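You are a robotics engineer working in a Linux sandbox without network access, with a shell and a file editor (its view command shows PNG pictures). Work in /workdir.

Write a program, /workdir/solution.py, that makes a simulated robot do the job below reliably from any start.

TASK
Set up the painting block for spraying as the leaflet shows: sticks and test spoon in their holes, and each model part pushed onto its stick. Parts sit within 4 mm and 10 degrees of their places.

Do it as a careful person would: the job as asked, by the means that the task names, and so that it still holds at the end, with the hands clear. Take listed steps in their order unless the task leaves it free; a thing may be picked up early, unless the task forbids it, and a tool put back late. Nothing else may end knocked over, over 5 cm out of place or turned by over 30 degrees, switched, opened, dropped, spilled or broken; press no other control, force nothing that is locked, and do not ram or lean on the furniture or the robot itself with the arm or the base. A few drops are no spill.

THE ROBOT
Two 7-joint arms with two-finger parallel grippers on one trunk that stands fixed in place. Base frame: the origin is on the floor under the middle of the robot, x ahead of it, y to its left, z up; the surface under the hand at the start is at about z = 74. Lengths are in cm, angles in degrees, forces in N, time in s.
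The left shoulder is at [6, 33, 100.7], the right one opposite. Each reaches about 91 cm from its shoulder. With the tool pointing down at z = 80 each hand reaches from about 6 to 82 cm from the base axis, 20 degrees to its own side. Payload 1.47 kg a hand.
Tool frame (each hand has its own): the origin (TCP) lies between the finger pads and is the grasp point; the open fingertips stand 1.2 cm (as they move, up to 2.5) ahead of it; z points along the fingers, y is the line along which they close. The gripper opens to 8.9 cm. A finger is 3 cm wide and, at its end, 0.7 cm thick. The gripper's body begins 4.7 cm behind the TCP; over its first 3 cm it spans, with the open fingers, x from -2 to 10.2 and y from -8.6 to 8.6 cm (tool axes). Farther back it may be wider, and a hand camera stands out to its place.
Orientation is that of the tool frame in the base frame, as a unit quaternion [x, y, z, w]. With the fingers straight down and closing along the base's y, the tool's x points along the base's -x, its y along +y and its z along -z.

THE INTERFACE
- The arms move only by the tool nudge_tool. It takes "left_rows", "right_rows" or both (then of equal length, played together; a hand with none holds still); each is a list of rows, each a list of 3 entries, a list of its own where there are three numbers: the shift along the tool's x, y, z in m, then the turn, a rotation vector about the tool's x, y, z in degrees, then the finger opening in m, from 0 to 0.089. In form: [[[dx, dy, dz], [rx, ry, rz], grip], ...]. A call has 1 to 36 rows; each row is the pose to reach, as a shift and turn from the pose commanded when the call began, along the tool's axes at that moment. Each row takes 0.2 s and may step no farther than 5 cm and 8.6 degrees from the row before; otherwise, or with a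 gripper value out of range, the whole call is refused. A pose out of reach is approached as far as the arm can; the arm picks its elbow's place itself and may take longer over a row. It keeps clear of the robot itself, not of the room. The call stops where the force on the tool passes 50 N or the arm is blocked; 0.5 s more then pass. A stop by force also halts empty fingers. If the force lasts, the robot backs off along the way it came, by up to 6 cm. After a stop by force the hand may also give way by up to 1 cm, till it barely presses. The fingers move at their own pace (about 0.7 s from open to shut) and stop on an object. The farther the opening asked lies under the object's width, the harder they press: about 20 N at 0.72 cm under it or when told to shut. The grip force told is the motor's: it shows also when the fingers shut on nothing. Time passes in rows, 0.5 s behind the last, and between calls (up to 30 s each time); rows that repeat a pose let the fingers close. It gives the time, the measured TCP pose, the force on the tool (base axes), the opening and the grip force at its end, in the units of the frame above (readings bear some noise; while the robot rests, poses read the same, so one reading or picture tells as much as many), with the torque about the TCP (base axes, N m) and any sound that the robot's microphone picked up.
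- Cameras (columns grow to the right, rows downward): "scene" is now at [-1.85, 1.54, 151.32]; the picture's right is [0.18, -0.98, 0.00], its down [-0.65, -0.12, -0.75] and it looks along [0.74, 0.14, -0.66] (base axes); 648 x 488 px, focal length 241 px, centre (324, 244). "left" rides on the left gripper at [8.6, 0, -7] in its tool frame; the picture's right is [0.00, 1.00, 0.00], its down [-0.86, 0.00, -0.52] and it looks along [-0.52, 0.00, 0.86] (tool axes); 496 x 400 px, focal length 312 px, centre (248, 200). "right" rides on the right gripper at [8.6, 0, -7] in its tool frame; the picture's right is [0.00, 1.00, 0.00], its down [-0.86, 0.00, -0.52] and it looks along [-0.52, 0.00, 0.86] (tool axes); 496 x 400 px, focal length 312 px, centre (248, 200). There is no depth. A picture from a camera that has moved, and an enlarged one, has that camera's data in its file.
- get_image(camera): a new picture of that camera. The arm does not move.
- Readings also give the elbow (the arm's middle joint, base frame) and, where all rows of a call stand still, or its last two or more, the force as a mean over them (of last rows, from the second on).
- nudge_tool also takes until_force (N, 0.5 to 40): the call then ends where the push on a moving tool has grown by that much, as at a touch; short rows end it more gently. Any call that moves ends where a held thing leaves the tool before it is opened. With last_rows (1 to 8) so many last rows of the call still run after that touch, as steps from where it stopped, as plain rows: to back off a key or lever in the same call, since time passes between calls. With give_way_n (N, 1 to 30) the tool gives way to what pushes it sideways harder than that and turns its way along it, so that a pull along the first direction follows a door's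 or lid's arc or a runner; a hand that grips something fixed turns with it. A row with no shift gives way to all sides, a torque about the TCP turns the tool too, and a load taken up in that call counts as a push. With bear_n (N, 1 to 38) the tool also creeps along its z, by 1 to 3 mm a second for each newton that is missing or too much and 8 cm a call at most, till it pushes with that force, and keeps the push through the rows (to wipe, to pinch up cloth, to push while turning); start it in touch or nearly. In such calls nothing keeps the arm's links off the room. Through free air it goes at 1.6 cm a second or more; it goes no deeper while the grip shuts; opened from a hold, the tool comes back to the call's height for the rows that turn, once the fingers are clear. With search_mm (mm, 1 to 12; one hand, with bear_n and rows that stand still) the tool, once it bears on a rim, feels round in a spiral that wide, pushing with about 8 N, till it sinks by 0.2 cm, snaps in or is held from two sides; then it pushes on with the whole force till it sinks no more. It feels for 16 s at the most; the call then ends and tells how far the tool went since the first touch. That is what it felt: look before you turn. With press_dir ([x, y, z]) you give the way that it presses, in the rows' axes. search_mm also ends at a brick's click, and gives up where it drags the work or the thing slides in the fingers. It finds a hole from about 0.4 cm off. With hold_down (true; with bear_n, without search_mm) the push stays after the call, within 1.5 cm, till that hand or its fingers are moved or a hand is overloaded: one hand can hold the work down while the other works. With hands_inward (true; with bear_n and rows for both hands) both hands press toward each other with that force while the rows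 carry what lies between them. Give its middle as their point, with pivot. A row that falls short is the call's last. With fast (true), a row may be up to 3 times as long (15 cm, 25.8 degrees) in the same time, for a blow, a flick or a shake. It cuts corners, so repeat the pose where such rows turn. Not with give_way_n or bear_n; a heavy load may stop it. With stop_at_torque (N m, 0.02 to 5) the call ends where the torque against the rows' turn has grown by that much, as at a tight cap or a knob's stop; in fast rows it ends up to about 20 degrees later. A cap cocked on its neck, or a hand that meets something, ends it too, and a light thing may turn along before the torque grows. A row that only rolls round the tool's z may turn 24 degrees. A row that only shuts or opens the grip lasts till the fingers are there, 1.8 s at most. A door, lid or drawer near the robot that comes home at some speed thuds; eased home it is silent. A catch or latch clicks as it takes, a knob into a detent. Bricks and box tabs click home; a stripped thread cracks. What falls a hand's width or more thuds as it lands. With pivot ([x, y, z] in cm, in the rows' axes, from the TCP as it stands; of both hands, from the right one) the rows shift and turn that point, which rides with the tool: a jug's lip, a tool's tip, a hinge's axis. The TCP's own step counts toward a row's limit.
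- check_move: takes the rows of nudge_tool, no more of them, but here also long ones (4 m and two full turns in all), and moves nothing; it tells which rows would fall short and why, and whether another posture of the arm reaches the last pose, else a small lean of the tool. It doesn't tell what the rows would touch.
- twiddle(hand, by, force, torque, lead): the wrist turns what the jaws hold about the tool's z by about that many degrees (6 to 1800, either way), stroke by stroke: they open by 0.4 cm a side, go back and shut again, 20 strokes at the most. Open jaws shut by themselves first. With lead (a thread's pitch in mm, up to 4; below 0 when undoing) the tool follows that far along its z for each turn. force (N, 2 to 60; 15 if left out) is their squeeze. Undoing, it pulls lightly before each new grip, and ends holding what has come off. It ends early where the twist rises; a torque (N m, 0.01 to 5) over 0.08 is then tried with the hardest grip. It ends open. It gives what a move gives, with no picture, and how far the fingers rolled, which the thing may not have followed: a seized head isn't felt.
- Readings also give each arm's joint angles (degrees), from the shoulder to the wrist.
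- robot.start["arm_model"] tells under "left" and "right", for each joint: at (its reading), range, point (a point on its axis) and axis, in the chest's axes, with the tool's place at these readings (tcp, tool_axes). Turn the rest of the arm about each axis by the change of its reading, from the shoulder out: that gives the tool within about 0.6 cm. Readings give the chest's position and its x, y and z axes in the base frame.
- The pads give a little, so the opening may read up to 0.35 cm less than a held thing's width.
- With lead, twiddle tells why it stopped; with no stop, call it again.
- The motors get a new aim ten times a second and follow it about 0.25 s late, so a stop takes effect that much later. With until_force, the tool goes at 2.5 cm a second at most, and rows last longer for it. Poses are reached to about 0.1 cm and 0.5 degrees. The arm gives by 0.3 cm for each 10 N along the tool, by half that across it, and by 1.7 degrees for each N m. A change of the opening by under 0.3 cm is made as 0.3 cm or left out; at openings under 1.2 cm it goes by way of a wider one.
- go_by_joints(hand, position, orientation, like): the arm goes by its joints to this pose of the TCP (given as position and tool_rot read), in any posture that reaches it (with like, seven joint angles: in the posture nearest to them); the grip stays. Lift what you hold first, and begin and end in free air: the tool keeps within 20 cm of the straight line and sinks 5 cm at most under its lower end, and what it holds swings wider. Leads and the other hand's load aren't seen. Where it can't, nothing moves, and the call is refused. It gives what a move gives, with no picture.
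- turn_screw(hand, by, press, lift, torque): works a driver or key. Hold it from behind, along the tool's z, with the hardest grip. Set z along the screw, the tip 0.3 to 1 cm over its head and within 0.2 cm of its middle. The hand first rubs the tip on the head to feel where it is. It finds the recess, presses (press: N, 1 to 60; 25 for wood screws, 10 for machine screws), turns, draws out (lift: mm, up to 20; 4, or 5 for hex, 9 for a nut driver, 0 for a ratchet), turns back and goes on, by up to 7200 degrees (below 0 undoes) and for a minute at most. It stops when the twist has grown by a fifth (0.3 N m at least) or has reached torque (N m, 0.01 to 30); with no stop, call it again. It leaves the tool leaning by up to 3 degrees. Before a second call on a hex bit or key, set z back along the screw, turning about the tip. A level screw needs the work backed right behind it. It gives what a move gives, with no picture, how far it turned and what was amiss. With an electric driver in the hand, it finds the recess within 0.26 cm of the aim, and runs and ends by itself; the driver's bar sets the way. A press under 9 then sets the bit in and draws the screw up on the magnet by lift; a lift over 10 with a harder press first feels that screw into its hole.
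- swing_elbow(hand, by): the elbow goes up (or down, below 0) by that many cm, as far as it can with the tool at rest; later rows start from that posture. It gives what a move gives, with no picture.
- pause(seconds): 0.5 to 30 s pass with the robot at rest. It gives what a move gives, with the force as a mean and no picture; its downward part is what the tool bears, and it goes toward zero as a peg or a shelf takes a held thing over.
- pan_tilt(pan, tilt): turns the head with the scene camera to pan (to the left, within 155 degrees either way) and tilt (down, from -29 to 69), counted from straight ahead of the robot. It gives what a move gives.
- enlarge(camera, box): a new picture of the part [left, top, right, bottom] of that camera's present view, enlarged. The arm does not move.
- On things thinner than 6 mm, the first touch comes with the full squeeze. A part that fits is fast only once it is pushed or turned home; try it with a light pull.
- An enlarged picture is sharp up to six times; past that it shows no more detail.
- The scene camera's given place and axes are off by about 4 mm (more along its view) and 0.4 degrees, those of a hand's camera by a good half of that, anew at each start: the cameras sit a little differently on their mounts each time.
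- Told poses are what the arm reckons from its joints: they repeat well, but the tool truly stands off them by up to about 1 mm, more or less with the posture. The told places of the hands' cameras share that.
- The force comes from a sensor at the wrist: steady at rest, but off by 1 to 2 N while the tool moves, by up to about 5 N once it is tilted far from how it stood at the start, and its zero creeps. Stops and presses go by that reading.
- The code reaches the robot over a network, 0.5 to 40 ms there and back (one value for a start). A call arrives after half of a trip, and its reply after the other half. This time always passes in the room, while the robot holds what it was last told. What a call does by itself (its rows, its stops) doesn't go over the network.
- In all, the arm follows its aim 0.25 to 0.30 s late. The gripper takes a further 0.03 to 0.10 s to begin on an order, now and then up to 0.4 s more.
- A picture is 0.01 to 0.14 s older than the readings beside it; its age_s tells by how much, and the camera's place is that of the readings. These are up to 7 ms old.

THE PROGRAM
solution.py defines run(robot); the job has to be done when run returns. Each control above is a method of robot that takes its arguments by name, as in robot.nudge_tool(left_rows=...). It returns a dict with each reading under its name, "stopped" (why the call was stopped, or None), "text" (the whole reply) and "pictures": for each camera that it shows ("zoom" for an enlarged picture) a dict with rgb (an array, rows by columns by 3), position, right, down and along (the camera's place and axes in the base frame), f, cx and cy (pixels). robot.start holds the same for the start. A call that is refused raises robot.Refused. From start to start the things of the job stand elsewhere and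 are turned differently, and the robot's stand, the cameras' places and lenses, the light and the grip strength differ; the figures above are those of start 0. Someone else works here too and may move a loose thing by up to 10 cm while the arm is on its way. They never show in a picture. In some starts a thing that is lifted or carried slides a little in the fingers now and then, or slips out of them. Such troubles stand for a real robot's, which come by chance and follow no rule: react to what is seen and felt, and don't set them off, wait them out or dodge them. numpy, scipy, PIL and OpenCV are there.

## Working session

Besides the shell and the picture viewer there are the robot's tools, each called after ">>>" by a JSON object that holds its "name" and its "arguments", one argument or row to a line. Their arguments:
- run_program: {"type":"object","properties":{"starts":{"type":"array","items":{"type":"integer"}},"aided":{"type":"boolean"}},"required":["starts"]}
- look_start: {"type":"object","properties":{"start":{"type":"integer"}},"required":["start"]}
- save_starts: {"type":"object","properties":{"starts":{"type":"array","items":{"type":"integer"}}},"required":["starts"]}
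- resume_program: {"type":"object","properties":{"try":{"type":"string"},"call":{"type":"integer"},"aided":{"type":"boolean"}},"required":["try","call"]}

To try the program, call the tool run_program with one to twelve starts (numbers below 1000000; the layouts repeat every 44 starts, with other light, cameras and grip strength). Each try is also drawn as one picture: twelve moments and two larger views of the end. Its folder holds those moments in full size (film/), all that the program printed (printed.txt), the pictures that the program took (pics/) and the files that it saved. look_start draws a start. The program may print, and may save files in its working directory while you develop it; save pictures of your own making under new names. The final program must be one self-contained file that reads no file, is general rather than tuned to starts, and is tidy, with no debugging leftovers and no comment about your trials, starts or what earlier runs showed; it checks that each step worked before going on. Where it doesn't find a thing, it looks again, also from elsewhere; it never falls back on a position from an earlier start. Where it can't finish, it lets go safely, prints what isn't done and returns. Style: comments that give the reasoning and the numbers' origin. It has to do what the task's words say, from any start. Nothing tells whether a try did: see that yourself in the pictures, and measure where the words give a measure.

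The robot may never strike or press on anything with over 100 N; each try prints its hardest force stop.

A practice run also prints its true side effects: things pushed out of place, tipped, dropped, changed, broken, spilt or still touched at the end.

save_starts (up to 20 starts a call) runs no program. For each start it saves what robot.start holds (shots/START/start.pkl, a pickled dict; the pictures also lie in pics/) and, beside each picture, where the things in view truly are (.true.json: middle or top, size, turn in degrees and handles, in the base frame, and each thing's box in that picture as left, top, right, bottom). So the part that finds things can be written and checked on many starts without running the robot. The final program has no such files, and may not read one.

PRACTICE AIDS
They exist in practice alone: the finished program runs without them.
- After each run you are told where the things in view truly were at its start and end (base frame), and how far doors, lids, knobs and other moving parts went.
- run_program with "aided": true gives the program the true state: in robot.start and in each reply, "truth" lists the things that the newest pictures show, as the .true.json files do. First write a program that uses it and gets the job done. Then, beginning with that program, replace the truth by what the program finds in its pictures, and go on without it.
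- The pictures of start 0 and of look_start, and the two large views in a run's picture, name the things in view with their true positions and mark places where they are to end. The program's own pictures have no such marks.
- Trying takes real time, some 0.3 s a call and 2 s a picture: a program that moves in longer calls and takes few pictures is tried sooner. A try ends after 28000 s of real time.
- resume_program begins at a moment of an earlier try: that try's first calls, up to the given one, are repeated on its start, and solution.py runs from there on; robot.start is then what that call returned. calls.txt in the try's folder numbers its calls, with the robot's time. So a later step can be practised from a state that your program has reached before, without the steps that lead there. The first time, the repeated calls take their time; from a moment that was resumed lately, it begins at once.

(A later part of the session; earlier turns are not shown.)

```bash
cd /workdir/dev; cat src/30_find.py src/40_room.py src/50_arm.py
```

```text
# ------------------------------------------------------------ finding things

ON_TABLE = (1, 1, .03, 0, 0, 10)  # spread for a thing that stands flat: it can only slide and turn
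CELL = .2  # cell size of the maps of the table


def grid(xs, ys, height=0.0):
    cells = np.mgrid[xs[0]:xs[1]:CELL, ys[0]:ys[1]:CELL]
    return np.dstack([*cells, np.full(cells.shape[1:], TABLE + height)])


def redrawn(view, points):
    """The picture as a map: the colours of a grid's points, and which of them are in view."""
    pixels = view.project(points)
    return view.sample(pixels), view.shows(pixels)


def find_mat(view):
    """The middle of the blue cutting mat (36 x 60) that lies most nearly ahead of the robot."""
    points = grid((15, 110), (-60, 80))
    rgb, shown = redrawn(view, points)
    rg, gb, _ = ratios(cv2.GaussianBlur(rgb, (0, 0), 1.5))
    blue = (shown & (rg + gb < -.12) & (gb < -.05)).astype(np.uint8)
    blue = cv2.morphologyEx(blue, cv2.MORPH_OPEN, np.ones((7, 7)))
    count, labels, stats, _ = cv2.connectedComponentsWithStats(blue)
    mats = []
    for label in range(1, count):
        if stats[label, cv2.CC_STAT_AREA] * CELL ** 2 > 700:
            own = points[labels == label]
            # The near and the right edge are the ones that nothing tall hides.
            near, right = np.percentile(own[:, :2], 1, axis=0)
            mats.append(np.array([near + 17.7, right + 29.2, TABLE]))
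    return min(mats, key=lambda middle: abs(middle[1]), default=None)


def find_pattern(view, mat, spots, height):
    """The pose on the mat at which a pattern of coloured spots, all at one height, fits best."""
    points = grid(mat[0] + np.array([-34, 38]), mat[1] + np.array([-44, 44]), height)
    rgb, shown = redrawn(view, points)
    maps = {}
    for tone in {tone for _, tone in spots}:
        suits = (TONES[tone](*ratios(rgb)) * shown).astype(np.float32)
        # A spot is more of its colour than its surroundings.
        maps[tone] = np.sqrt(np.maximum(cv2.GaussianBlur(suits, (0, 0), 2.5) - cv2.blur(suits, (21, 21)), 0))
    best = (-1, None)
    for yaw in range(0, 360, 3):
        total = 0
        for at, tone in spots:
            cells = np.round(apply(turn(Z, yaw), [*at, 0])[:2] / CELL).astype(int)
            total = total + np.roll(maps[tone], -cells, (0, 1))
        if total.max() > best[0]:
            best = (total.max(), upright(*points.reshape(-1, 3)[total.argmax(), :2], TABLE, yaw))
    return best[1]


def find_block(view, mat):
    pose = fit([view], BLOCK, find_pattern(view, mat, RINGS[:8], BLOCK_TOP), ON_TABLE, reach=.5)
    return score(view, BLOCK, pose), pose


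def find_stand(view, mat):
    collars = [(at, kind.solids[0].tone) for kind, at in STAND_HOLES[:8]]
    height = STAND_TOP - STAND_HOLE_DEPTH + TALL.solids[0].middle[2]
    pose = fit([view], STAND[:2], find_pattern(view, mat, collars, height), ON_TABLE, reach=.5)
    return score(view, STAND[:2], pose), pose


def find_leaflet(view, mat):
    """The leaflet stands along the far edge of the mat."""
    view = view.shrunk(3 / view.scale(mat))
    _, pose = search(view, LEAFLET, [shift(mat + 19 * X) @ turn(Z, a) for a in range(-8, 9)], 6)
    return fit([view], LEAFLET, pose, ON_TABLE, reach=1)


def odd_spots(view, surface, earlier=None):
    """The points of a grid over which something unknown, about as big as a part, differs from its
    surroundings and from an earlier picture."""
    rgb, shown = redrawn(view, surface + Z)
    odd = np.float32(shown & ~covered(view.eye, (surface + Z).reshape(-1, 3), view.hiding).reshape(shown.shape))
    grounds = [np.float32(cv2.medianBlur(rgb.astype(np.uint8), 45))]
    if earlier:
        grounds.append(redrawn(earlier, surface + Z)[0])
    for ground in grounds:
        odd *= ramp(contrast(rgb - ground, ground), .1, .3)
    points, odd = surface[::2, ::2].reshape(-1, 3), cv2.GaussianBlur(odd, (0, 0), 4)[::2, ::2].ravel()
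    spots = []
    while odd.max() > .25 and len(spots) < 120:
        spots.append(points[odd.argmax()])
        odd[length(points - spots[-1]) < 2.4] = 0
    return spots


def headings(kind, stance):
    """A stance turned every way, in steps that move the thing's ends by about 1 cm."""
    return turn(Z, np.arange(0, 360, 360 if kind.on_end(stance) else 15 if kind.size < 8 else 8)) @ stance


def find_loose(view, spots, kind, stances):
    """(score, pose) of whatever looks like a kind in one of the stances near one of the spots."""
    found = []
    for spot, stance in itertools.product(spots, stances):
        rough, pose = search(view, kind.solids, shift(spot) @ headings(kind, stance), 2, detail=8)
        if rough > .4:
            value, pose = refind(view, kind.solids, pose, 1, 0 if kind.on_end(pose) else 9)
            # Seen from afar, the spoon's bowl passes for a spinner that stands behind it.
            if not covered(view.eye, apply(pose, [kind.solids[0].middle]), view.hiding):
                found.append((value, pose))
    return found


def find_fallen(views, kind, point):
    """The pose of a thing that has its bulk near a point, from pictures taken from several sides:
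    the first tells on which ray it lies, the others where on that ray and in which stance."""
    solids, bulk = kind.solids, kind.solids[0].middle
    small = [view.shrunk(10 / view.scale(point)) for view in views]
    for reach in (4, 1):
        ray = (point - views[0].eye) / length(point - views[0].eye)
        along = shift(np.arange(-1.5 * reach, 1.5 * reach, .3)[:, None] * ray)
        poses = []
        for stance in kind.stances:
            starts = shift(point - apply(stance, bulk)) @ headings(kind, stance)
            poses += likeliest(small[1:], solids, along @ search(small[0], solids, starts, reach)[1], 1)
        poses = [fit(views, solids, pose, (1, 1, 1, 10, 10, 10), shift(apply(pose, bulk)), reach=.4)
                 for pose in likeliest(small, solids, poses, 12 // reach)]
        pose = max(poses, key=lambda pose: evidence(views, solids, pose))
        point = apply(pose, bulk)
    # Only the small pieces tell a stick's ends apart, and how a tank has rolled.
    variants = pose @ about(bulk, turn(X, np.arange(0, 360, 5 if kind is TANK else 180)))
    pose = max(variants, key=lambda pose: sum(
        (support(view, solids, outline(view, solids, pose)) - .3).sum() for view in small))
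    pose = fit(views, solids, pose, (.3, .3, .3, 4, 4, 4), shift(point))
    if abs(pose[2, 2]) > .94:  # it stands on an end
        return about(point, turn(np.degrees(np.cross(pose[:3, 2], np.sign(pose[2, 2]) * Z)))) @ pose
    # As in its stances, a round thing is given a level y axis, along which the fingers can close.
    return pose if kind.keyed else pose @ turn(Z, np.degrees(np.arctan2(-pose[2, 1], -pose[2, 0])))


def find_mount(shots, block):
    """The true pose of a hand camera within its told one, and the block's pose.

    `shots` are (view, tool pose) with the open fingertips and the block in sight. The fingertips
    give the camera's place to a few tenths of a mm, the block from several sides its turn."""
    tips = open_fingertips()
    scenes, guesses = [], []
    for view, tool in shots:
        near = View(view.raw, view.pose, view.f, view.centre)
        depths = [shift(view.axes[2] * depth) @ tool for depth in np.arange(-1.1, 1.2, .1)]
        _, found = search(near, tips, depths, .8, view.axes[2], 30)
        guesses.append(view.axes @ (origin(found) - origin(tool)))
        scenes.append((near, tips, lambda state, view=view, tool=tool: as_told(view, state) @ tool))
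    state = np.append(np.median(guesses, 0), np.zeros(9))
    first = as_told(shots[0][0], state)
    block = inverse(first) @ refind(shots[0][0], BLOCK, first @ block, 3)[1]
    for view, _ in shots:
        scenes.append((view, BLOCK, lambda state, view=view: as_told(view, state) @ block @ motion(state[6:])))
    state = adjust(scenes, state, (.3, .3, .5, .25, .25, .25, 1, 1, .1, 0, 0, 2), .25)
    return inverse(motion(state)), block @ motion(state[6:])


def as_told(view, state):
    """How the room seems moved to a camera that is off its told pose by the first six unknowns."""
    return view.pose @ motion(state) @ inverse(view.pose)


def refind(view, solids, pose, reach, twist=0):
    """The score and pose of a thing that has slid by up to `reach` and turned by up to `twist`."""
    turns = about(apply(pose, solids[0].middle), turn(Z, np.arange(-twist, twist + 1, 3)))
    _, pose = search(view, solids, turns @ pose, reach, detail=min(12, 50 / reach))
    pose = fit([view], solids, pose, ON_TABLE)
    return score(view, solids, pose), pose


# ------------------------------------------------------------ room for a hand
# A hand comes and goes from above, so an obstacle is a column from the table up to its top.

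def columns(bodies):
    """Columns round the (solids, pose): middle, direction, half length and width, corner radius, top."""
    rows = []
    for solids, pose in bodies:
        for solid in solids:
            points = apply(pose, solid.points)
            rounded, top = len(points) > 8, points[:, 2].max()
            for depth, lower in ((.5, 0), (99, .4)) if rounded else ((99, 0),):  # round things taper upward
                middle, size, angle = cv2.minAreaRect(points[points[:, 2] > top - depth, :2].astype(np.float32))
                radius = rounded * min(size) / 2
                rows.append((*middle, np.radians(angle), size[0] / 2 - radius, size[1] / 2 - radius,
                             radius, top - lower))
    return rows


def beside(points, column):
    """The level distance of points from a column."""
    x, y, angle, half_a, half_b, radius, _ = column
    dx, dy = points[..., 0] - x, points[..., 1] - y
    a = np.abs(dx * np.cos(angle) + dy * np.sin(angle)) - half_a
    b = np.abs(dy * np.cos(angle) - dx * np.sin(angle)) - half_b
    return np.sqrt(np.maximum(a, 0) ** 2 + np.maximum(b, 0) ** 2) - radius


def surroundings(points, obstacles, level):
    """For points on a level: the gap to the nearest column that rises above it, and the room for
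    a hand, to which tall columns count as nearer. More room than 6.5 is of no use."""
    obstacles = np.array([column for column in obstacles if column[6] > level + .5])
    gaps = beside(points[..., None, :], obstacles.T)
    return gaps.min(-1), np.minimum((gaps - np.minimum(obstacles[:, 6] - level, 14) / 4).min(-1), 6.5)


def clearance(points, radii, obstacles, enough=2.0):
    """For each set of balls (sets by balls by 3), the least gap to the obstacles."""
    gaps, obstacles = np.full(len(points), enough), np.reshape(obstacles, (-1, 7))
    for first in range(0, len(radii), 50):  # a few neighbouring balls come near few columns
        some, radius = points[:, first:first + 50], radii[first:first + 50]
        low, high = some.min(1), some.max(1)
        reach = enough + radius.max()
        near = beside((low + high)[:, None] / 2, obstacles.T) < length((high - low)[:, None, :2]) / 2 + reach
        near &= low[:, 2:] < obstacles[:, 6] + reach
        for index in np.flatnonzero(near.any(0)):
            sets, column = near[:, index], obstacles[index]
            aside, over = np.maximum(beside(some[sets], column), 0), np.maximum(some[sets, :, 2] - column[6], 0)
            gaps[sets] = np.minimum(gaps[sets], (np.sqrt(aside ** 2 + over ** 2) - radius).min(1))
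    return gaps


@functools.lru_cache
def hand_solids(opening):
    return [box(*sides) for sides in finger_boxes(opening)]


@functools.lru_cache
def hand_balls(opening):
    """Balls over the hand's surface in the tool frame. Its bulk gets a margin, its fingers none."""
    points, radii = [], []
    for boxes, spacing, radius in ((finger_boxes(opening), .8, 0), (BODY_BOXES, 1.5, .3)):
        for sides in boxes:
            lines = [np.linspace(a, b, int(np.ceil((b - a) / spacing)) + 1) for a, b in sides]
            grid = np.array(list(itertools.product(*lines)))
            grid = grid[np.any((grid == grid.min(0)) | (grid == grid.max(0)), axis=1)]
            points.append(grid)
            radii.append(np.full(len(grid), float(radius)))
    return np.concatenate(points), np.concatenate(radii)


def spread_over(poses, points):
    """The points of a frame for each of many poses of it."""
    return points @ poses[:, :3, :3].transpose(0, 2, 1) + origin(poses)[:, None]


def leaflet_steps(pose):
    """A leaflet as a flight of steps, so that a hand may reach in before its slope."""
    return [box((x, x + 1), (-21, 21), (0, (x + 1) * np.sqrt(3))) for x in range(15)], pose


def neighbouring_work(mat):
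    """The paint rack kit on the right of the mat: bottles, the rack's base and steps, its leaflet."""
    kit = [box((-16, -2), (-70, -36.2), (0, 5.2)), box((-15.5, -2.5), (-70, -36.7), (0, 7.7)),
           box((-.3, 18.3), (-70, -35.7), (0, 1.2))]
    kit += [box((x, x + 3), (-70, -37.3), (0, 6.8 + .45 * x)) for x in range(0, 18, 3)]
    return [(kit, shift(mat)), leaflet_steps(shift(mat + [19, -63, 0]))]


# ---------------------------------------------------------------------- arms

class Trouble(Exception):
    """A step did not work; the text says what was seen or felt."""


OVER_ALL = TABLE + 16  # the filled block is 14.3 high
PADS_GIVE = .38  # the opening may read 0.35 under a held thing's width
ROW_SHIFT, ROW_TURN, MAX_ROWS = 4.5, 8.0, 36  # just inside the limits of nudge_tool


def take_picture(robot, name, mount, camera=None, point=None, span=None):
    """A whole picture or, given the camera's present view, `span` cm of it round a point, enlarged."""
    if camera is None:
        return View.of(robot.get_image(camera=name)['pictures'][name], mount)
    half = camera.size / 2 * np.clip(span * camera.scale(point) / camera.size[1], 1 / 6, 1)
    middle = np.clip(camera.project(point), half, camera.size - half)
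    corners = [int(round(value)) for value in (*(middle - half), *(middle + half))]
    return View.of(robot.enlarge(camera=name, box=corners)['pictures']['zoom'], mount)


class Arm:
    """One arm with its gripper and camera."""

    def __init__(self, robot, side):
        self.robot, self.side = robot, side
        self.mirror = 1 if side == 'right' else -1
        start, model = robot.start, robot.start['arm_model'][side]
        chest = shift(start['chest position'])
        chest[:3, :3] = np.transpose(start['chest axes'])
        self.zero = np.array(model['at'])
        self.pivots = apply(chest, model['point'])
        self.axes = np.array(model['axis']) @ chest[:3, :3].T
        self.axes /= length(self.axes)[:, None]
        self.zero_tool = shift(model['tcp'])
        self.zero_tool[:3, :3] = np.transpose(model['tool_axes'])
        self.zero_tool = chest @ self.zero_tool
        self.mount = np.eye(4)
        self.opening = start[side + '_gripper_width']
        self.load = self.hold = self.grip = None  # the thing held, how, and its pose in the tool frame
        self.parked = False
        self.snags = []  # tool poses at which something went wrong
        self.note(start)

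    def note(self, reply):
        self.pose = shift(reply[self.side + '_position'])
        self.pose[:3, :3] = Rotation.from_quat(reply[self.side + '_tool_rot']).as_matrix()
        self.joints = np.array(reply[self.side + '_joint angles'])
        self.width = reply[self.side + '_gripper_width']
        self.force = np.array(reply[self.side + '_force'])
        return reply

    # Kinematics

    def forward(self, joints):
        """Tool poses, joint axes and points on them, for rows of joint angles."""
        moved, axes, pivots = shift(np.zeros((len(joints), 3))), [], []
        for axis, pivot, angles in zip(self.axes, self.pivots, (joints - self.zero).T):
            axes.append(moved[:, :3, :3] @ axis)
            pivots.append(moved[:, :3, :3] @ pivot + origin(moved))
            moved = moved @ shift(pivot) @ turn(axis, angles) @ shift(-pivot)
        return moved @ self.zero_tool, np.stack(axes, 1), np.stack(pivots, 1)

    def solve(self, poses):
        """Joint angles for tool poses with the elbow straight up (joint 3 at zero), and the miss."""
        wrist = origin(poses) - 25 * poses[:, :3, 2] - self.pivots[0]
        joints = np.tile([0.0, 20, 0, 80, 0, 70, 0], (len(poses), 1))
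        joints[:, 0] = self.mirror * np.degrees(np.arctan2(wrist[:, 1], wrist[:, 0]))
        left = inverse(self.forward(joints)[0]) @ poses
        joints[:, 6] = self.mirror * np.degrees(
            np.arctan2(left[:, 1, 0] - left[:, 0, 1], left[:, 0, 0] + left[:, 1, 1]))
        for _ in range(14):  # damped least squares, in which a radian counts as 30 cm
            tool, axes, pivots = self.forward(joints)
            twist = np.cross(tool[:, :3, :3], poses[:, :3, :3], axis=1).sum(2) / 2
            miss = np.hstack([origin(poses) - origin(tool), 30 * twist])
            slopes = np.concatenate([np.cross(axes, origin(tool)[:, None] - pivots), 30 * axes], 2)
            slopes[:, 2] = 0
            step = slopes @ np.linalg.solve(slopes.transpose(0, 2, 1) @ slopes + 4 * np.eye(6), miss[..., None])
            step = np.degrees(step[..., 0])
            joints += step / np.maximum(1, np.abs(step).max(1, keepdims=True) / 20)
            joints[:, 6] = wrap(joints[:, 6])
        return joints, np.abs(poses - tool).max((1, 2))

    def strain(self, joints, miss):
        """A cost that grows toward a stretched elbow (joint 4), a straight or folded wrist (6)
        and the end of the wrist's roll (7), and is infinite close to them."""
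        elbow, wrist, roll = joints[:, 3], joints[:, 5], np.abs(joints[:, 6])
        nearness = np.array([ramp(elbow, 62, 44), ramp(elbow, 145, 165), ramp(wrist, 30, 10),
                             ramp(wrist, 110, 135), ramp(roll, 110, 160)])
        return np.where((miss < .1) & (nearness.max(0) < 1), 3 * (nearness ** 2).sum(0), np.inf)

    def effort(self, poses, opening, obstacles, least_gap=.25):
        """The cost of holding the tool at each pose: strain, and want of room for hand and wrist."""
        joints, miss = self.solve(poses)
        cost = self.strain(joints, miss)
        able = np.isfinite(cost)
        if able.any():
            points, radii = hand_balls(opening)
            pivots = self.forward(joints[able])[2]
            elbow, wrist, flange = pivots[:, 3], pivots[:, 5], pivots[:, 6]
            behind = flange - 9 * poses[able, :3, 2]
            links = np.stack([flange, behind, wrist, .75 * wrist + .25 * elbow, (wrist + elbow) / 2], 1)
            points = np.concatenate([spread_over(poses[able], points), links], 1)
            radii = np.append(radii, [5.5, 6.5, 7, 7, 7])
            gap = clearance(points, radii, obstacles)
            gap = np.minimum(gap, (points[..., 2] - radii - TABLE)[:, radii > 0].min(1))
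            cost[able] += np.where(gap > least_gap, 8 * ramp(gap, 1.3, .25) ** 2 + ramp(gap, 2, 1) / 2, np.inf)
            # Fingers that meet the table before their load does have to let it drop the rest.
            drop = np.maximum(TABLE - points[..., 2].min(1), 0)
            cost[able] += np.where(drop < .9, 6 * drop, np.inf)
        for snag in self.snags:
            off = inverse(snag) @ poses
            cost += 4 * (length(origin(off)) < 8) * (length(rotvec(off)) < 25)
        return cost

    # Moving

    def play(self, poses, until_force=None):
        """One row for each pose; returns whether a touch or a block stopped the arm."""
        options = {'until_force': until_force} if until_force else {}
        while len(poses):
            steps = inverse(self.pose) @ poses[:MAX_ROWS]
            turns = rotvec(steps)
            count = max(1, int(np.cumprod(length(turns) < 150).sum()))  # rotation vectors jump at 180
            rows = [[(origin(step) / 100).tolist(), vector.tolist(), float(self.opening) / 100]
                    for step, vector in zip(steps[:count], turns)]
            reply = self.note(self.robot.nudge_tool(**{self.side + '_rows': rows}, **options))
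            if self.load and not self.holds():
                raise Trouble(f'the {self.load.kind.name} has left the fingers')
            if reply['stopped']:
                return True
            poses = poses[count:]
        return False

    def line(self, target, pace=ROW_SHIFT, until_force=None):
        """Straight to a pose at `pace` cm a row; returns whether it was stopped."""
        way, vector = origin(target) - origin(self.pose), rotvec(inverse(self.pose) @ target)
        count = int(max(length(way) / pace, length(vector) / ROW_TURN)) + 1
        parts = np.arange(1, count + 1) / count
        return self.play(shift(parts[:, None] * way) @ self.pose @ turn(vector, parts), until_force)

    def reach(self, target, pace=ROW_SHIFT, until_force=None):
        """Like line, through what should be free air."""
        if self.line(target, pace, until_force):
            self.give_up(target, f'the {self.side} hand met something')
        self.expect(target)

    def expect(self, target):
        if length(origin(self.pose) - origin(target)) > .6 or length(rotvec(inverse(self.pose) @ target)) > 3:
            self.give_up(target, f'the {self.side} arm fell short of its aim')

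    def give_up(self, target, text):
        self.snags.append(target)
        raise Trouble(text)

    def set_fingers(self, opening):
        self.opening = min(opening, WIDE)
        self.play(np.array([self.pose] * 2))

    def holds(self):
        return self.width > self.hold.width - PADS_GIVE

    def outer_points(self):
        """The hand and its load as points in the tool frame."""
        points = hand_balls(max(self.opening, self.width))[0]
        if self.load:
            points = np.vstack([points, apply(self.grip, self.load.kind.points)])
        return points

    def overhead(self, pose):
        """The pose raised until hand and load are over all the work. The arm's reach is shorter
        up there, so the tool leans outward as far as that needs."""
        axis = np.cross(origin(pose) - self.pivots[0], Z)
        leans = np.arange(0, 22, 3)
        poses = about(origin(pose), turn(axis / length(axis), leans)) @ pose
        poses[:, 2, 3] += np.maximum(0, OVER_ALL - spread_over(poses, self.outer_points())[..., 2].min(1))
        return poses[np.argmin(self.strain(*self.solve(poses)) + leans / 3)]

    def rise(self):
        target = self.overhead(self.pose)
        if target[2, 3] > self.pose[2, 3] + .5:
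            self.line(target, 2.0)

    def by_joints(self, target):
        self.note(self.robot.go_by_joints(
            hand=self.side, position=origin(target).tolist(),
            orientation=Rotation.from_matrix(target[:3, :3]).as_quat().tolist(),
            like=np.clip(self.solve(target[None])[0][0], -174, 174).tolist()))

    def travel(self, target, obstacles):
        """To a pose over the work. Blending the joint angles turns the wrist the way that it can go;
        the path is raised wherever it would sag or pass a leaflet."""
        self.rise()
        self.parked = False
        first, last = self.solve(np.array([self.pose, target]))[0]
        parts = np.linspace(0, 1, 241)
        path = self.forward(first + parts[:, None] * (last - first))[0]
        points = spread_over(path, self.outer_points())
        lift = OVER_ALL - points[..., 2].min(1)
        for column in obstacles:
            if column[6] > OVER_ALL - 2:
                lift = np.maximum(lift, ((beside(points, column) < 1) * (column[6] + 1.5 - points[..., 2])).max(1))
        lift = (lift - 60 * np.abs(parts - parts[:, None])).max(1)  # ramps, no steps
        path[:, 2, 3] += np.clip(lift, 0, 150 * np.minimum(parts, 1 - parts))
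        path[-1] = target
        rows = [self.pose]
        for pose, following in zip(path, path[1:]):
            step = inverse(rows[-1]) @ following
            if length(origin(step)) > ROW_SHIFT or length(rotvec(step)) > ROW_TURN - .5:
                rows.append(pose)
        if self.play(np.array(rows[1:] + [target] * 2)):
            raise Trouble(f'the {self.side} arm was stopped on its way')
        if np.abs(self.joints - last).max() > 25:  # the robot has let the elbow swing out
            self.by_joints(target)
        self.expect(target)

    def park(self, obstacles=None):
        """Out to its own side, clear of the other arm and of the head camera's view of the mat."""
        target = upright(35, -50, 110, 150) @ DOWN if self.side == 'right' else upright(30, 65, 110, 230) @ DOWN
        if obstacles is None:
            self.rise()
            self.by_joints(target)
        elif not self.parked:
            self.travel(target, obstacles)
        self.parked = True

    # Looking

    def camera(self, pose, hiding):
        """The hand camera as it would be with the tool at a pose."""
        own = [(hand_solids(round(self.width, 2)), pose)]
        if self.load:
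            own.append((self.load.kind.solids, pose @ self.grip))
        return Camera(pose @ HAND_CAMERA @ self.mount, 312.5, (248, 200), (496, 400), own + list(hiding))

    def look(self, hiding, point=None, span=None):
        camera = self.camera(self.pose, hiding)
        view = take_picture(self.robot, self.side, self.mount, None if point is None else camera, point, span)
        view.hiding = camera.hiding
        return view

    def viewpoints(self, point, distances, obstacles):
        """Tool poses from which the camera faces a point, with their cost; steep, near views are cheap."""
        cameras = np.array([shift(point) @ turn(Z, heading) @ turn(Y, slant) @ DOWN @ upright(0, 0, -distance, roll)
                            for distance in distances for slant in (8, 25, 42)
                            for heading in range(0, 360, 45) for roll in range(0, 360, 30)])
        poses = cameras @ inverse(HAND_CAMERA)
        cost = self.effort(poses, WIDE, obstacles) + length(origin(poses) - point) / 4
        cost += 8 * (1 + cameras[:, 2, 2]) + 2 * (1 + poses[:, 2, 2])
        able = np.isfinite(cost) & (spread_over(poses, hand_balls(WIDE)[0])[..., 2].min(1) > OVER_ALL)
        return poses[able], cost[able]
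```

```bash
cd /workdir/dev; cat src/60_plan.py src/80_job.py
```

```text
# ------------------------------------------------------------------ planning

PICK_SLACKS = ((1.4, 0), (.7, 4))  # how much wider than a thing the fingers open, and the cost of that
RELEASE_SLACK = 1.0
STRAIGHT_LIFT = 3.8  # a stick is out of the deepest hole, with 1 cm to spare
TILTS = (-56, -48, -40, -32, -26, -20, -15, -10, -5, 0, 5, 10, 16, 24, 32, 40)  # below 0 raises the camera
STEEPEST = 58  # the most that the tool may lean; beyond that the wrist nears the table

Plan = namedtuple('Plan', 'cost arm thing hold opening pick place')  # pick and place are tool poses
NO_PLAN = Plan(np.inf, *[None] * 6)


def pad_depth(slope, height, across, width):
    """How far from the pads' end a point `across` from their middle lies, if their lowest corner
    is `height` under it; `slope` tells how steeply each of the tool's axes points down."""
    drop = (PAD_CORNER * np.hypot(slope[0], slope[2]) + abs(slope[0]) * (PAD_HALF - PAD_CORNER)
            - slope[0] * across + abs(slope[1]) * (width / 2 + 2 * PAD_THICK))
    return PAD_CORNER + (height - drop) / slope[2]


def unrolled(thing):
    """The turn about its length that levels a fallen tank or spoon. Both are round where they are
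    taken, so it doesn't matter to the fingers how they have rolled."""
    x, y, z = thing.pose[2, :3]
    if stands(thing.pose) or not thing.kind.keyed:
        return np.eye(4)
    return turn(X, -np.degrees(np.arctan2(y, z))) if thing.kind is TANK else turn(Z, -np.degrees(np.arctan2(x, y)))


def grips(thing, hold):
    """The ways to take a thing by a hold: their cost, and its pose in the tool frame."""
    kind, standing = thing.kind, stands(thing.pose)
    if kind is SPOON and not standing and hold.width > SHAFT:
        return  # the bowl's rim lies too flat on the table
    spins = (0,) if kind.on_end(thing.pose) else (0, 180)
    rolls = (0, -6, 6, -11, 11) if kind is TANK and not hold.spin else (0,)
    floor = hold.floor if standing else kind.lowest(thing.pose) + .05
    height = apply(np.eye(4) if standing else thing.pose, hold.point)[2] - floor
    dislike = hold.cost if standing or hold.width > SHAFT else 12  # a shaft on the table leaves the pads little
    level = unrolled(thing)
    for spin, tilt, roll in itertools.product(spins, TILTS if standing else range(0, 360, 6), rolls):
        attitude = level @ turn(Z, spin + hold.spin) @ turn(X, roll) @ turn(Y, -tilt) @ DOWN
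        slope = -(attitude if standing else thing.pose @ attitude)[2, :3]
        lean = np.degrees(np.arccos(np.clip(slope[2], -1, 1)))
        if lean > STEEPEST or abs(slope[1]) > .25:
            continue
        natural = (PAD_HALF - PAD_CORNER) * np.clip(slope[0] / .57, -1, 1)  # toward the lower corner
        # Near an edge of the pads a thing leaves more room on that side, but a part may twist out.
        for across in (natural, -1, 1) if standing else (natural, 0, -1.2, 1.2):
            cost = dislike + (lean / 24) ** 2 + (roll / 6) ** 2 + abs(across - natural)
            cost += 6 * (kind in PARTS and across not in (natural, 0))
            deepest = min(1.5, pad_depth(slope, height, across, hold.width))
            for depth in {deepest} if standing else {deepest, min(deepest, .7), min(deepest, .33)}:
                held = inverse(shift(hold.point) @ attitude @ shift([-across, 0, depth - fingertip(hold.width)]))
                if depth > .15 and apply(held, kind.points)[:, 2].min() > PALM + .4:
                    yield cost + 3 * (min(deepest, .9) - min(depth, .9)), held


def alike(thing):
    """The poses that are as good as the thing's own: a round thing on its end may be turned at will."""
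    return thing.pose @ turn(Z, np.arange(0, 360, 10 if thing.kind.on_end(thing.pose) else 360))


def all_alike(things):
    return np.reshape([alike(thing) for thing in things], (-1, 4, 4))


def points_down(tools):
    """Which tool poses lean no more than STEEPEST and have the two pads about level with each other."""
    return (tools[..., 2, 2] < -np.cos(np.radians(STEEPEST))) & (np.abs(tools[..., 2, 1]) < .3)


def tool_costs(arm, poses, held, opening, obstacles):
    """The cost of having a thing at each pose (columns) in each grip (rows), and of lifting it from there."""
    tools = poses @ inverse(held)[:, None]
    cost = np.full(tools.shape[:2], np.inf)
    able = points_down(tools)
    if able.any():
        cost[able] = arm.effort(tools[able], min(opening, WIDE), obstacles)
    able = np.isfinite(cost)
    if able.any():
        cost[able] += arm.strain(*arm.solve(shift(STRAIGHT_LIFT * Z) @ tools[able]))
    return cost


def plan_moves(arms, things, goals, obstacles, limit=np.inf, onward=0):
    """For each of some things in one stance, the cheapest way for one hand to take it to one of the
    goal poses, each of which adds its `onward` cost. Ways that cost over `limit`, or clearly more
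    than the best of all, are not looked for."""
    sources, plans = all_alike(things), [NO_PLAN] * len(things)
    if not len(sources) or not len(goals):
        return plans
    batches, size = [], max(800 // (len(goals) + len(sources) + 6), 1)
    for hold in things[0].kind.holds:
        options = [(cost, held) for cost, held in grips(things[0], hold) if points_down(goals @ inverse(held)).any()]
        options.sort(key=lambda option: option[0])
        for arm, first in itertools.product(arms, range(0, len(options), size)):
            cost, held = map(np.array, zip(*options[first:first + size]))
            batches.append((cost + arm.parked / 2, held, arm, hold))
    for cost, held, arm, hold in sorted(batches, key=lambda batch: batch[0][0]):
        if cost[0] + np.min(onward) >= limit - .3:
            break
        picking = np.zeros((len(cost), len(sources), len(PICK_SLACKS)))
        placing = np.zeros((len(cost), len(goals))) + onward
        for poses in sorted((goals, sources), key=len):  # the side with fewer poses rules out most grips sooner
            able = cost + picking.min((1, 2)) + placing.min(1) < limit
            if poses is goals:
                placing[able] += tool_costs(arm, goals, held[able], hold.width + RELEASE_SLACK, obstacles)
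            else:
                picking[able] = np.dstack([tool_costs(arm, sources, held[able], hold.width + slack, obstacles) + extra
                                           for slack, extra in PICK_SLACKS])
        totals = picking + (cost + placing.min(1))[:, None, None]
        for i, (thing, own) in enumerate(zip(things, np.split(totals, len(things), 1))):
            if own.min() < min(limit, plans[i].cost):
                grip, source, slack = np.unravel_index(own.argmin(), own.shape)
                pick, place = np.array([alike(thing)[source], goals[placing[grip].argmin()]]) @ inverse(held[grip])
                plans[i] = Plan(own.min(), arm, thing, hold, min(hold.width + PICK_SLACKS[slack][0], WIDE), pick, place)
        limit = min(limit, totals.min() + 2 * (len(things) > 1))
    return plans


def plan_drags(arms, thing, ways, costs, obstacles):
    """The cheapest way for shut fingertips to press on the top of a thing's bulk and draw it along
    one of some level ways, each of which has its own cost."""
    points, best = apply(thing.pose, thing.kind.solids[0].points), NO_PLAN
    top = points[points[:, 2] > points[:, 2].max() - .05]
    tops = shift(np.vstack([top[::len(top) // 8 + 1], top.mean(0)]) + PAD_CORNER * Z)
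    corner = PAD_HALF - PAD_CORNER
    touches = [turn(Y, -tilt) @ DOWN @ shift([-across, 0, PAD_CORNER - TIP]) for tilt in (-40, -20, 0, 20, 40)
               for across in ([np.sign(tilt) * corner] if tilt else np.linspace(-corner, corner, 7))]
    tools = (tops[:, None, None] @ turn(Z, np.arange(0, 360, 15))[:, None] @ touches).reshape(-1, 4, 4)
    tips = spread_over(tools, TIP * Z[None])[:, 0] - top.mean(0)
    for arm in arms:
        pressing = arm.effort(tools, 0, obstacles) / 4 + 20 * (1 + tools[:, 2, 2]) + length(tips)
        for way, extra in zip(ways, costs):
            # A round thing rolls only while it stays under the fingertips, so they begin far back.
            cost = pressing + extra + 3 * np.maximum(tips @ way / length(way), -corner)
            for part in (1, .67, .33):
                able = cost < best.cost
                if able.any():
                    cost[able] += arm.effort(shift(part * way) @ tools[able], 0, obstacles) / 12
            if cost.min() < best.cost:
                best = Plan(cost.min(), arm, thing, None, 0, tools[cost.argmin()], shift(way) @ tools[cost.argmin()])
    return best


# ------------------------------------------------------------------- the job

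AWKWARD = 9  # a plan that costs more leaves under 4 mm of room, or has the arm near a limit
MOST_TROUBLES = 34  # two for each thing
DETOUR = 4  # what setting a thing down and taking it anew counts for
WELL_WITHIN = .85  # the share of the task's tolerance that may be used up; the rest is for measuring
# Where to try after meeting a rim: (toward the camera, sideways). Holes catch from 1.7 mm off.
PROBES = ((0, 0), (0, 0), (.2, 0), (-.2, 0), (0, .2), (0, -.2))


class Job(Bench):

    def __init__(self, robot):
        super().__init__(robot)
        self.prepared, self.troubles = False, 0
        self.sure = False  # whether all has gone as planned since the bench was last looked over

    # Handling

    def approach(self, plan):
        """Brings the hand to just over a thing; returns the plan's first tool pose as the thing now stands."""
        arm, thing, kind, slot = plan.arm, plan.thing, plan.thing.kind, self.slot_of(plan.thing)
        tool = inverse(thing.pose) @ plan.pick

        def confirm(reach):
            self.locate(arm, thing, reach)
            if length(origin(thing.pose @ tool) - origin(plan.pick)) > 1:
                raise Trouble(f'the {kind.name} is not quite where it was')

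        self.take_turn(arm)
        arm.opening = plan.opening
        self.go_over(arm, plan.pick, kind.solids, thing.pose, self.screens(thing))
        if slot:
            self.check_fixture(arm, slot.fixture)
        confirm(1.6)
        arm.reach(arm.overhead(thing.pose @ tool))
        overlap = apply(thing.pose, kind.points)[:, 2].max() - apply(plan.pick, arm.outer_points())[:, 2].min()
        arm.reach(shift((max(overlap, 2.2) + 1) * Z) @ thing.pose @ tool, 2.5)
        confirm(.6)
        return thing.pose @ tool

    def grasp(self, plan):
        arm, thing, target = plan.arm, plan.thing, self.approach(plan)
        arm.line(target, .4, until_force=6)
        if length(origin(arm.pose) - origin(target)) > .35:
            arm.give_up(target, f'the fingers stopped short of the {thing.kind.name}')
        arm.set_fingers(0)
        width = arm.width
        if abs(width - plan.hold.width) > PADS_GIVE:
            arm.set_fingers(plan.opening)
            self.forget(thing)
            arm.give_up(target, f'the fingers closed to {width} cm instead of on the {thing.kind.name}')
        arm.load, arm.hold, arm.grip = thing, plan.hold, inverse(arm.pose) @ thing.pose
        self.take_out(thing)

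    def carry(self, plan):
        out = plan.thing.pose[:3, 2] if self.slot_of(plan.thing) else Z
        self.grasp(plan)
        plan.arm.reach(shift(STRAIGHT_LIFT * out) @ plan.arm.pose, 1.0)
        self.deliver(plan.arm, plan.place)

    def drag(self, plan):
        arm, thing, way = plan.arm, plan.thing, origin(plan.place) - origin(plan.pick)
        arm.line(shift(-.4 * Z) @ self.approach(plan), .2, until_force=3)
        touch = shift(-.12 * Z) @ arm.pose  # the arm gives that much under 4 N
        arm.line(touch)
        arm.line(shift(way) @ touch, .4, until_force=9)
        self.forget(thing)
        thing.pose = shift((origin(arm.pose) - origin(touch)) / 2) @ thing.pose  # it may have slid or rolled
        arm.reach(shift(STRAIGHT_LIFT * Z) @ arm.pose, 1.0)
        self.examine(thing)

    def deliver(self, arm, place):
        slot = self.slot_at(arm.load.kind, place @ arm.grip)
        if slot:
            self.mount(arm, place, slot)
        else:
            self.set_down(arm, place)

    @staticmethod
    def aim(arm, place, goal, height=0.0):
        """The tool pose like `place` that has the held thing `height` over a goal pose."""
        spin = 0 if arm.load.kind.keyed else yaw_of(inverse(goal) @ place @ arm.grip)
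        return shift(height * Z) @ goal @ turn(Z, spin) @ inverse(arm.grip)

    def mount(self, arm, place, slot):
        """Brings the held thing into its hole or onto its stick. Thing and target are measured
        by the same camera just before, so that its errors cancel."""
        name, stick, across = arm.load.kind.name, slot.stick(), place[:3, 1] * [1, 1, 0]

        def tool(height):
            return self.aim(arm, place, slot.goal(), height)

        for forth, aside in PROBES:
            target = (stick.kind.solids, stick.pose) if stick else (slot.marks, slot.fixture.pose)
            self.go_over(arm, tool(0), *target, self.screens(stick))
            self.check_fixture(arm, slot.fixture)
            if stick:
                self.locate(arm, stick)
            from_above = self.check_grip(arm)
            if np.isinf(arm.effort(tool(0)[None], arm.hold.width + RELEASE_SLACK, self.obstacles(stick), 0)):
                raise Trouble(f'as the {name} now sits in the fingers, they have no room')
            arm.reach(arm.overhead(tool(0)))
            arm.reach(tool(slot.depth + 1), 2.0)
            if stick:
                self.locate(arm, stick)
            else:
                self.check_hole(arm, slot)
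            self.check_grip(arm, from_above)
            probe = shift(forth * np.cross(Z, across) + aside * across)
            arm.reach(probe @ tool(slot.depth + .7), .3)
            arm.line(probe @ tool(-.8), .15, until_force=5)
            short = arm.pose[2, 3] - tool(0)[2, 3]
            if short < slot.depth / 2:
                return self.seat(arm, slot, probe)
            # The rim's height is known, so the touch tells how low the thing hangs in the fingers.
            arm.grip = inverse(arm.pose) @ shift((slot.depth - short) * Z) @ arm.pose @ arm.grip
            arm.reach(shift(STRAIGHT_LIFT * Z) @ arm.pose, 1.0)
        arm.give_up(place, f'the {name} stops on the rim')

    def seat(self, arm, slot, probe=np.eye(4)):
        """Pushes the held thing home. A stick has so much play that its part can lean nearly 4 mm
        off, so it is drawn upright, and a third farther because it lags in the socket."""
        home = probe @ self.aim(arm, arm.pose, slot.ideal())
        home[:2, 3] += (home[:2, 3] - arm.pose[:2, 3]) / 3
        arm.line(shift((arm.pose[2, 3] - home[2, 3]) * Z) @ home, .1, until_force=6)
        if arm.pose[2, 3] - home[2, 3] > .15:
            arm.line(shift(-.8 * Z) @ home, .15, until_force=9)
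        slot.thing = arm.load
        self.check_release(arm, self.let_go(arm))

    def set_down(self, arm, place):
        """Lowers the held thing until it touches the table."""
        kind, goal = arm.load.kind, place @ arm.grip
        steady = kind in PARTS and stands(arm.load.pose) and stands(goal)
        arm.travel(arm.overhead(place), self.obstacles())
        self.check_grip(arm)
        arm.reach(shift(3.5 * Z) @ goal @ inverse(arm.grip), 2.5)
        arm.line(shift(-.6 * Z) @ goal @ inverse(arm.grip), .25, until_force=4)
        thing = self.let_go(arm)
        if steady:
            thing.pose = upright(*origin(thing.pose)[:2], TABLE, yaw_of(thing.pose))
            self.check_release(arm, thing)
        else:
            self.forget(thing)
            self.examine(thing)

    @staticmethod
    def let_go(arm):
        thing, arm.load = arm.load, None
        thing.pose = arm.pose @ arm.grip
        arm.set_fingers(arm.hold.width + RELEASE_SLACK)
        arm.reach(shift(STRAIGHT_LIFT * Z) @ arm.pose, 1.0)
        return thing

    def check_release(self, arm, thing):
        self.go_over(arm, arm.pose, thing.kind.solids, thing.pose, self.screens(thing))
        self.locate(arm, thing)

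    # Planning

    def cheapest(self, things, goals, limit=np.inf, onward=0, beneath=None):
        """The best plan to bring one of the things to one of the goal poses."""
        best = NO_PLAN
        for thing in things:
            plan, = plan_moves(self.arms, [thing], goals, self.obstacles(thing, beneath), min(limit, best.cost), onward)
            best = plan if plan.arm else best
        return best

    def stopovers(self, thing, stance=np.eye(4)):
        """The thing as it could wait in a stance: on the mat or, if it can't stand alone, in a hole."""
        kind = thing.kind
        if kind in PARTS or not stands(stance):
            spots = self.free_spots(thing)
        else:
            spots = [origin(slot.ideal()) for slot in self.open_slots(kind)
                     if slot.fixture is self.stand or slot.kind is kind]
        yaws = range(0, 360, 360 if kind.on_end(stance) else 30)
        return [Thing(kind, upright(*spot, yaw) @ stance) for spot in spots for yaw in yaws]

    def plan_relay(self, things, goals, limit, stance=np.eye(4), beneath=None):
        """The first of two moves by way of a stopover, with the cost of both."""
        waits = self.stopovers(things[0], stance)
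        seconds = plan_moves(self.arms, waits, goals, self.obstacles(things[0], beneath), limit - DETOUR)
        seconds = [plan for plan in seconds if plan.arm]
        onward = [plan.cost + DETOUR for plan in seconds for _ in alike(plan.thing)]
        return self.cheapest(things, all_alike([plan.thing for plan in seconds]), limit, np.array(onward))

    def plan_righting(self, thing):
        """Yields moves toward standing a fallen thing up, the most direct first. The hand can tip it by about
        100 degrees at a time, and may let a part go at half the lean from which it would right itself."""
        kind, lean = thing.kind, lean_of(thing.pose)
        stages, resting = [all_alike(self.stopovers(thing))[::2]], kind.flat_stances[1] @ inverse(unrolled(thing))
        if kind in PARTS:
            leans = turn(X, (-14, 14)) if kind is TANK else turn(Y, (-25, 25))
            stages = [(stages[0] @ leans[:, None]).reshape(-1, 4, 4)] if lean < 135 else []
            stages.append(all_alike([wait for stance in kind.stances[1:] if 50 < lean - lean_of(stance) < 100
                                     for wait in self.stopovers(thing, stance)]))
            resting = thing.pose
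        resting = kind.settled(shift(-Thing(kind, resting).middle()) @ resting, 0)
        for goals in stages:
            yield self.cheapest([thing], goals)
        for goals in stages:
            yield self.plan_relay([thing], goals, np.inf, resting)
        yield from self.plan_freeing(thing)

    def plan_clearing(self, thing):
        """Yields moves for a part that is on a fixture, or that the things on the block would later wall in."""
        now = self.cheapest([thing], alike(thing))
        later, = plan_moves(self.arms, [thing], alike(thing), self.obstacles(thing) + self.obstacles_to_come())
        if not now.arm:
            yield from self.plan_freeing(thing)
        elif thing.pose[2, 3] > TABLE + 1 or later.cost > max(AWKWARD, now.cost + 5):
            yield self.cheapest([thing], all_alike(self.stopovers(thing)))

    def plan_freeing(self, thing):
        """Yields moves that give the fingers more room at a thing: of its neighbours, or by dragging it."""
        for other in self.loose():
            if stands(other.pose) and 0 < length(other.middle() - thing.middle()) < thing.kind.size / 2 + 4:
                yield self.cheapest([other], all_alike(self.stopovers(other)))
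        ways, worth = self.ways_out(thing)
        yield plan_drags(self.arms, thing, ways, -2 * worth, self.obstacles(thing))

    # Steps

    def tidy(self):
        """Finds what is missing, stands up what has fallen, and moves what is in the way."""
        for _ in range(8):
            self.seek()
            ways = [self.plan_clearing(thing) if stands(thing.pose) else self.plan_righting(thing)
                    for thing in self.loose()]
            plan = next((plan for plan in itertools.chain(*ways) if plan.arm), None)
            if not plan:
                break
            (self.carry if plan.hold else self.drag)(plan)

    def fill(self, slot):
        """Puts a thing into a slot, if there is one and a way for it."""
        if not self.unplaced(slot.kind):
            self.tidy()
        things, goals, stick = self.unplaced(slot.kind), alike(Thing(slot.kind, slot.goal())), slot.stick()
        if slot.thing or not things or (slot.under and not stick):
            return
        plan = self.cheapest(things, goals, beneath=stick)
        if plan.cost > AWKWARD:
            relay = self.plan_relay(things, goals, plan.cost, beneath=stick)
            if relay.arm:
                self.carry(relay)
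                plan = self.cheapest([relay.thing], goals, beneath=stick)
        if plan.arm:
            self.carry(plan)

    def finish(self, slot):
        """Fills a slot and, if need be, takes hold of its thing again to set it straight."""
        if not slot.thing:
            self.fill(slot)
        for _ in range(2):
            if WELL_WITHIN < slot.miss() < np.inf:
                plan = self.cheapest([slot.thing], alike(slot.thing), beneath=slot.stick())
                if plan.arm:
                    self.grasp(plan)
                    self.seat(plan.arm, slot)

    def put_away(self, arm):
        """Empties a hand: at a stopover or, failing that, straight down onto a free spot."""
        if arm.load and not arm.holds():
            self.forget(arm.load)
            arm.load = None
        if not arm.load:
            return
        for stance in arm.load.kind.flat_stances:
            goals = all_alike(self.stopovers(arm.load, stance))
            cost, = tool_costs(arm, goals, arm.grip[None], arm.hold.width + RELEASE_SLACK, self.obstacles())
            if np.isfinite(cost).any():
                return self.deliver(arm, goals[cost.argmin()] @ inverse(arm.grip))
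        held = Thing(arm.load.kind, arm.pose @ arm.grip)
        spot, *_ = self.free_spots(arm.load) + [HANDY]
        self.set_down(arm, held.kind.settled(shift(spot - held.bulk()) @ held.pose, TABLE) @ inverse(arm.grip))

    def restore(self):
        for arm in self.arms:
            self.put_away(arm)
        if self.prepared:
            self.survey()
        else:
            self.prepare()
        self.prepared = self.sure = True
        self.tidy()

    def persist(self, step, *arguments):
        """Tries a step a few times, putting the bench in order after each trouble."""
        for _ in range(5):
            try:
                if not self.sure:
                    self.restore()
                return step(*arguments)
            except (Trouble, self.robot.Refused) as trouble:
                print(f'Trouble: {trouble}.')
                self.sure = False
                self.troubles += 1
            if self.troubles > MOST_TROUBLES:
                raise Trouble('too much has gone wrong')
        if not self.prepared:
            raise Trouble('the work could not be found')

    def work(self):
        for _ in range(3):
            for slot in self.block.slots:
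                self.persist(self.finish, slot)
            self.persist(self.inspect)
            if all(slot.miss() <= WELL_WITHIN for slot in self.block.slots):
                break

    def withdraw(self):
        """Leaves the hands empty and clear, however the work went."""
        for arm in self.arms * 2:
            try:
                self.put_away(arm)
                arm.park(self.obstacles() if self.prepared else None)
            except (Trouble, self.robot.Refused) as trouble:
                print(f'Trouble: {trouble}.')


def run(robot):
    job = Job(robot)
    try:
        job.work()
    except Trouble as trouble:
        print(f'Giving up: {trouble}.')
    finally:
        job.withdraw()
    undone = [str(slot) for slot in job.block.slots if slot.miss() > 1]
    print('Not in place: ' + ', '.join(undone) + '.' if undone else 'Everything is in its place.')
```

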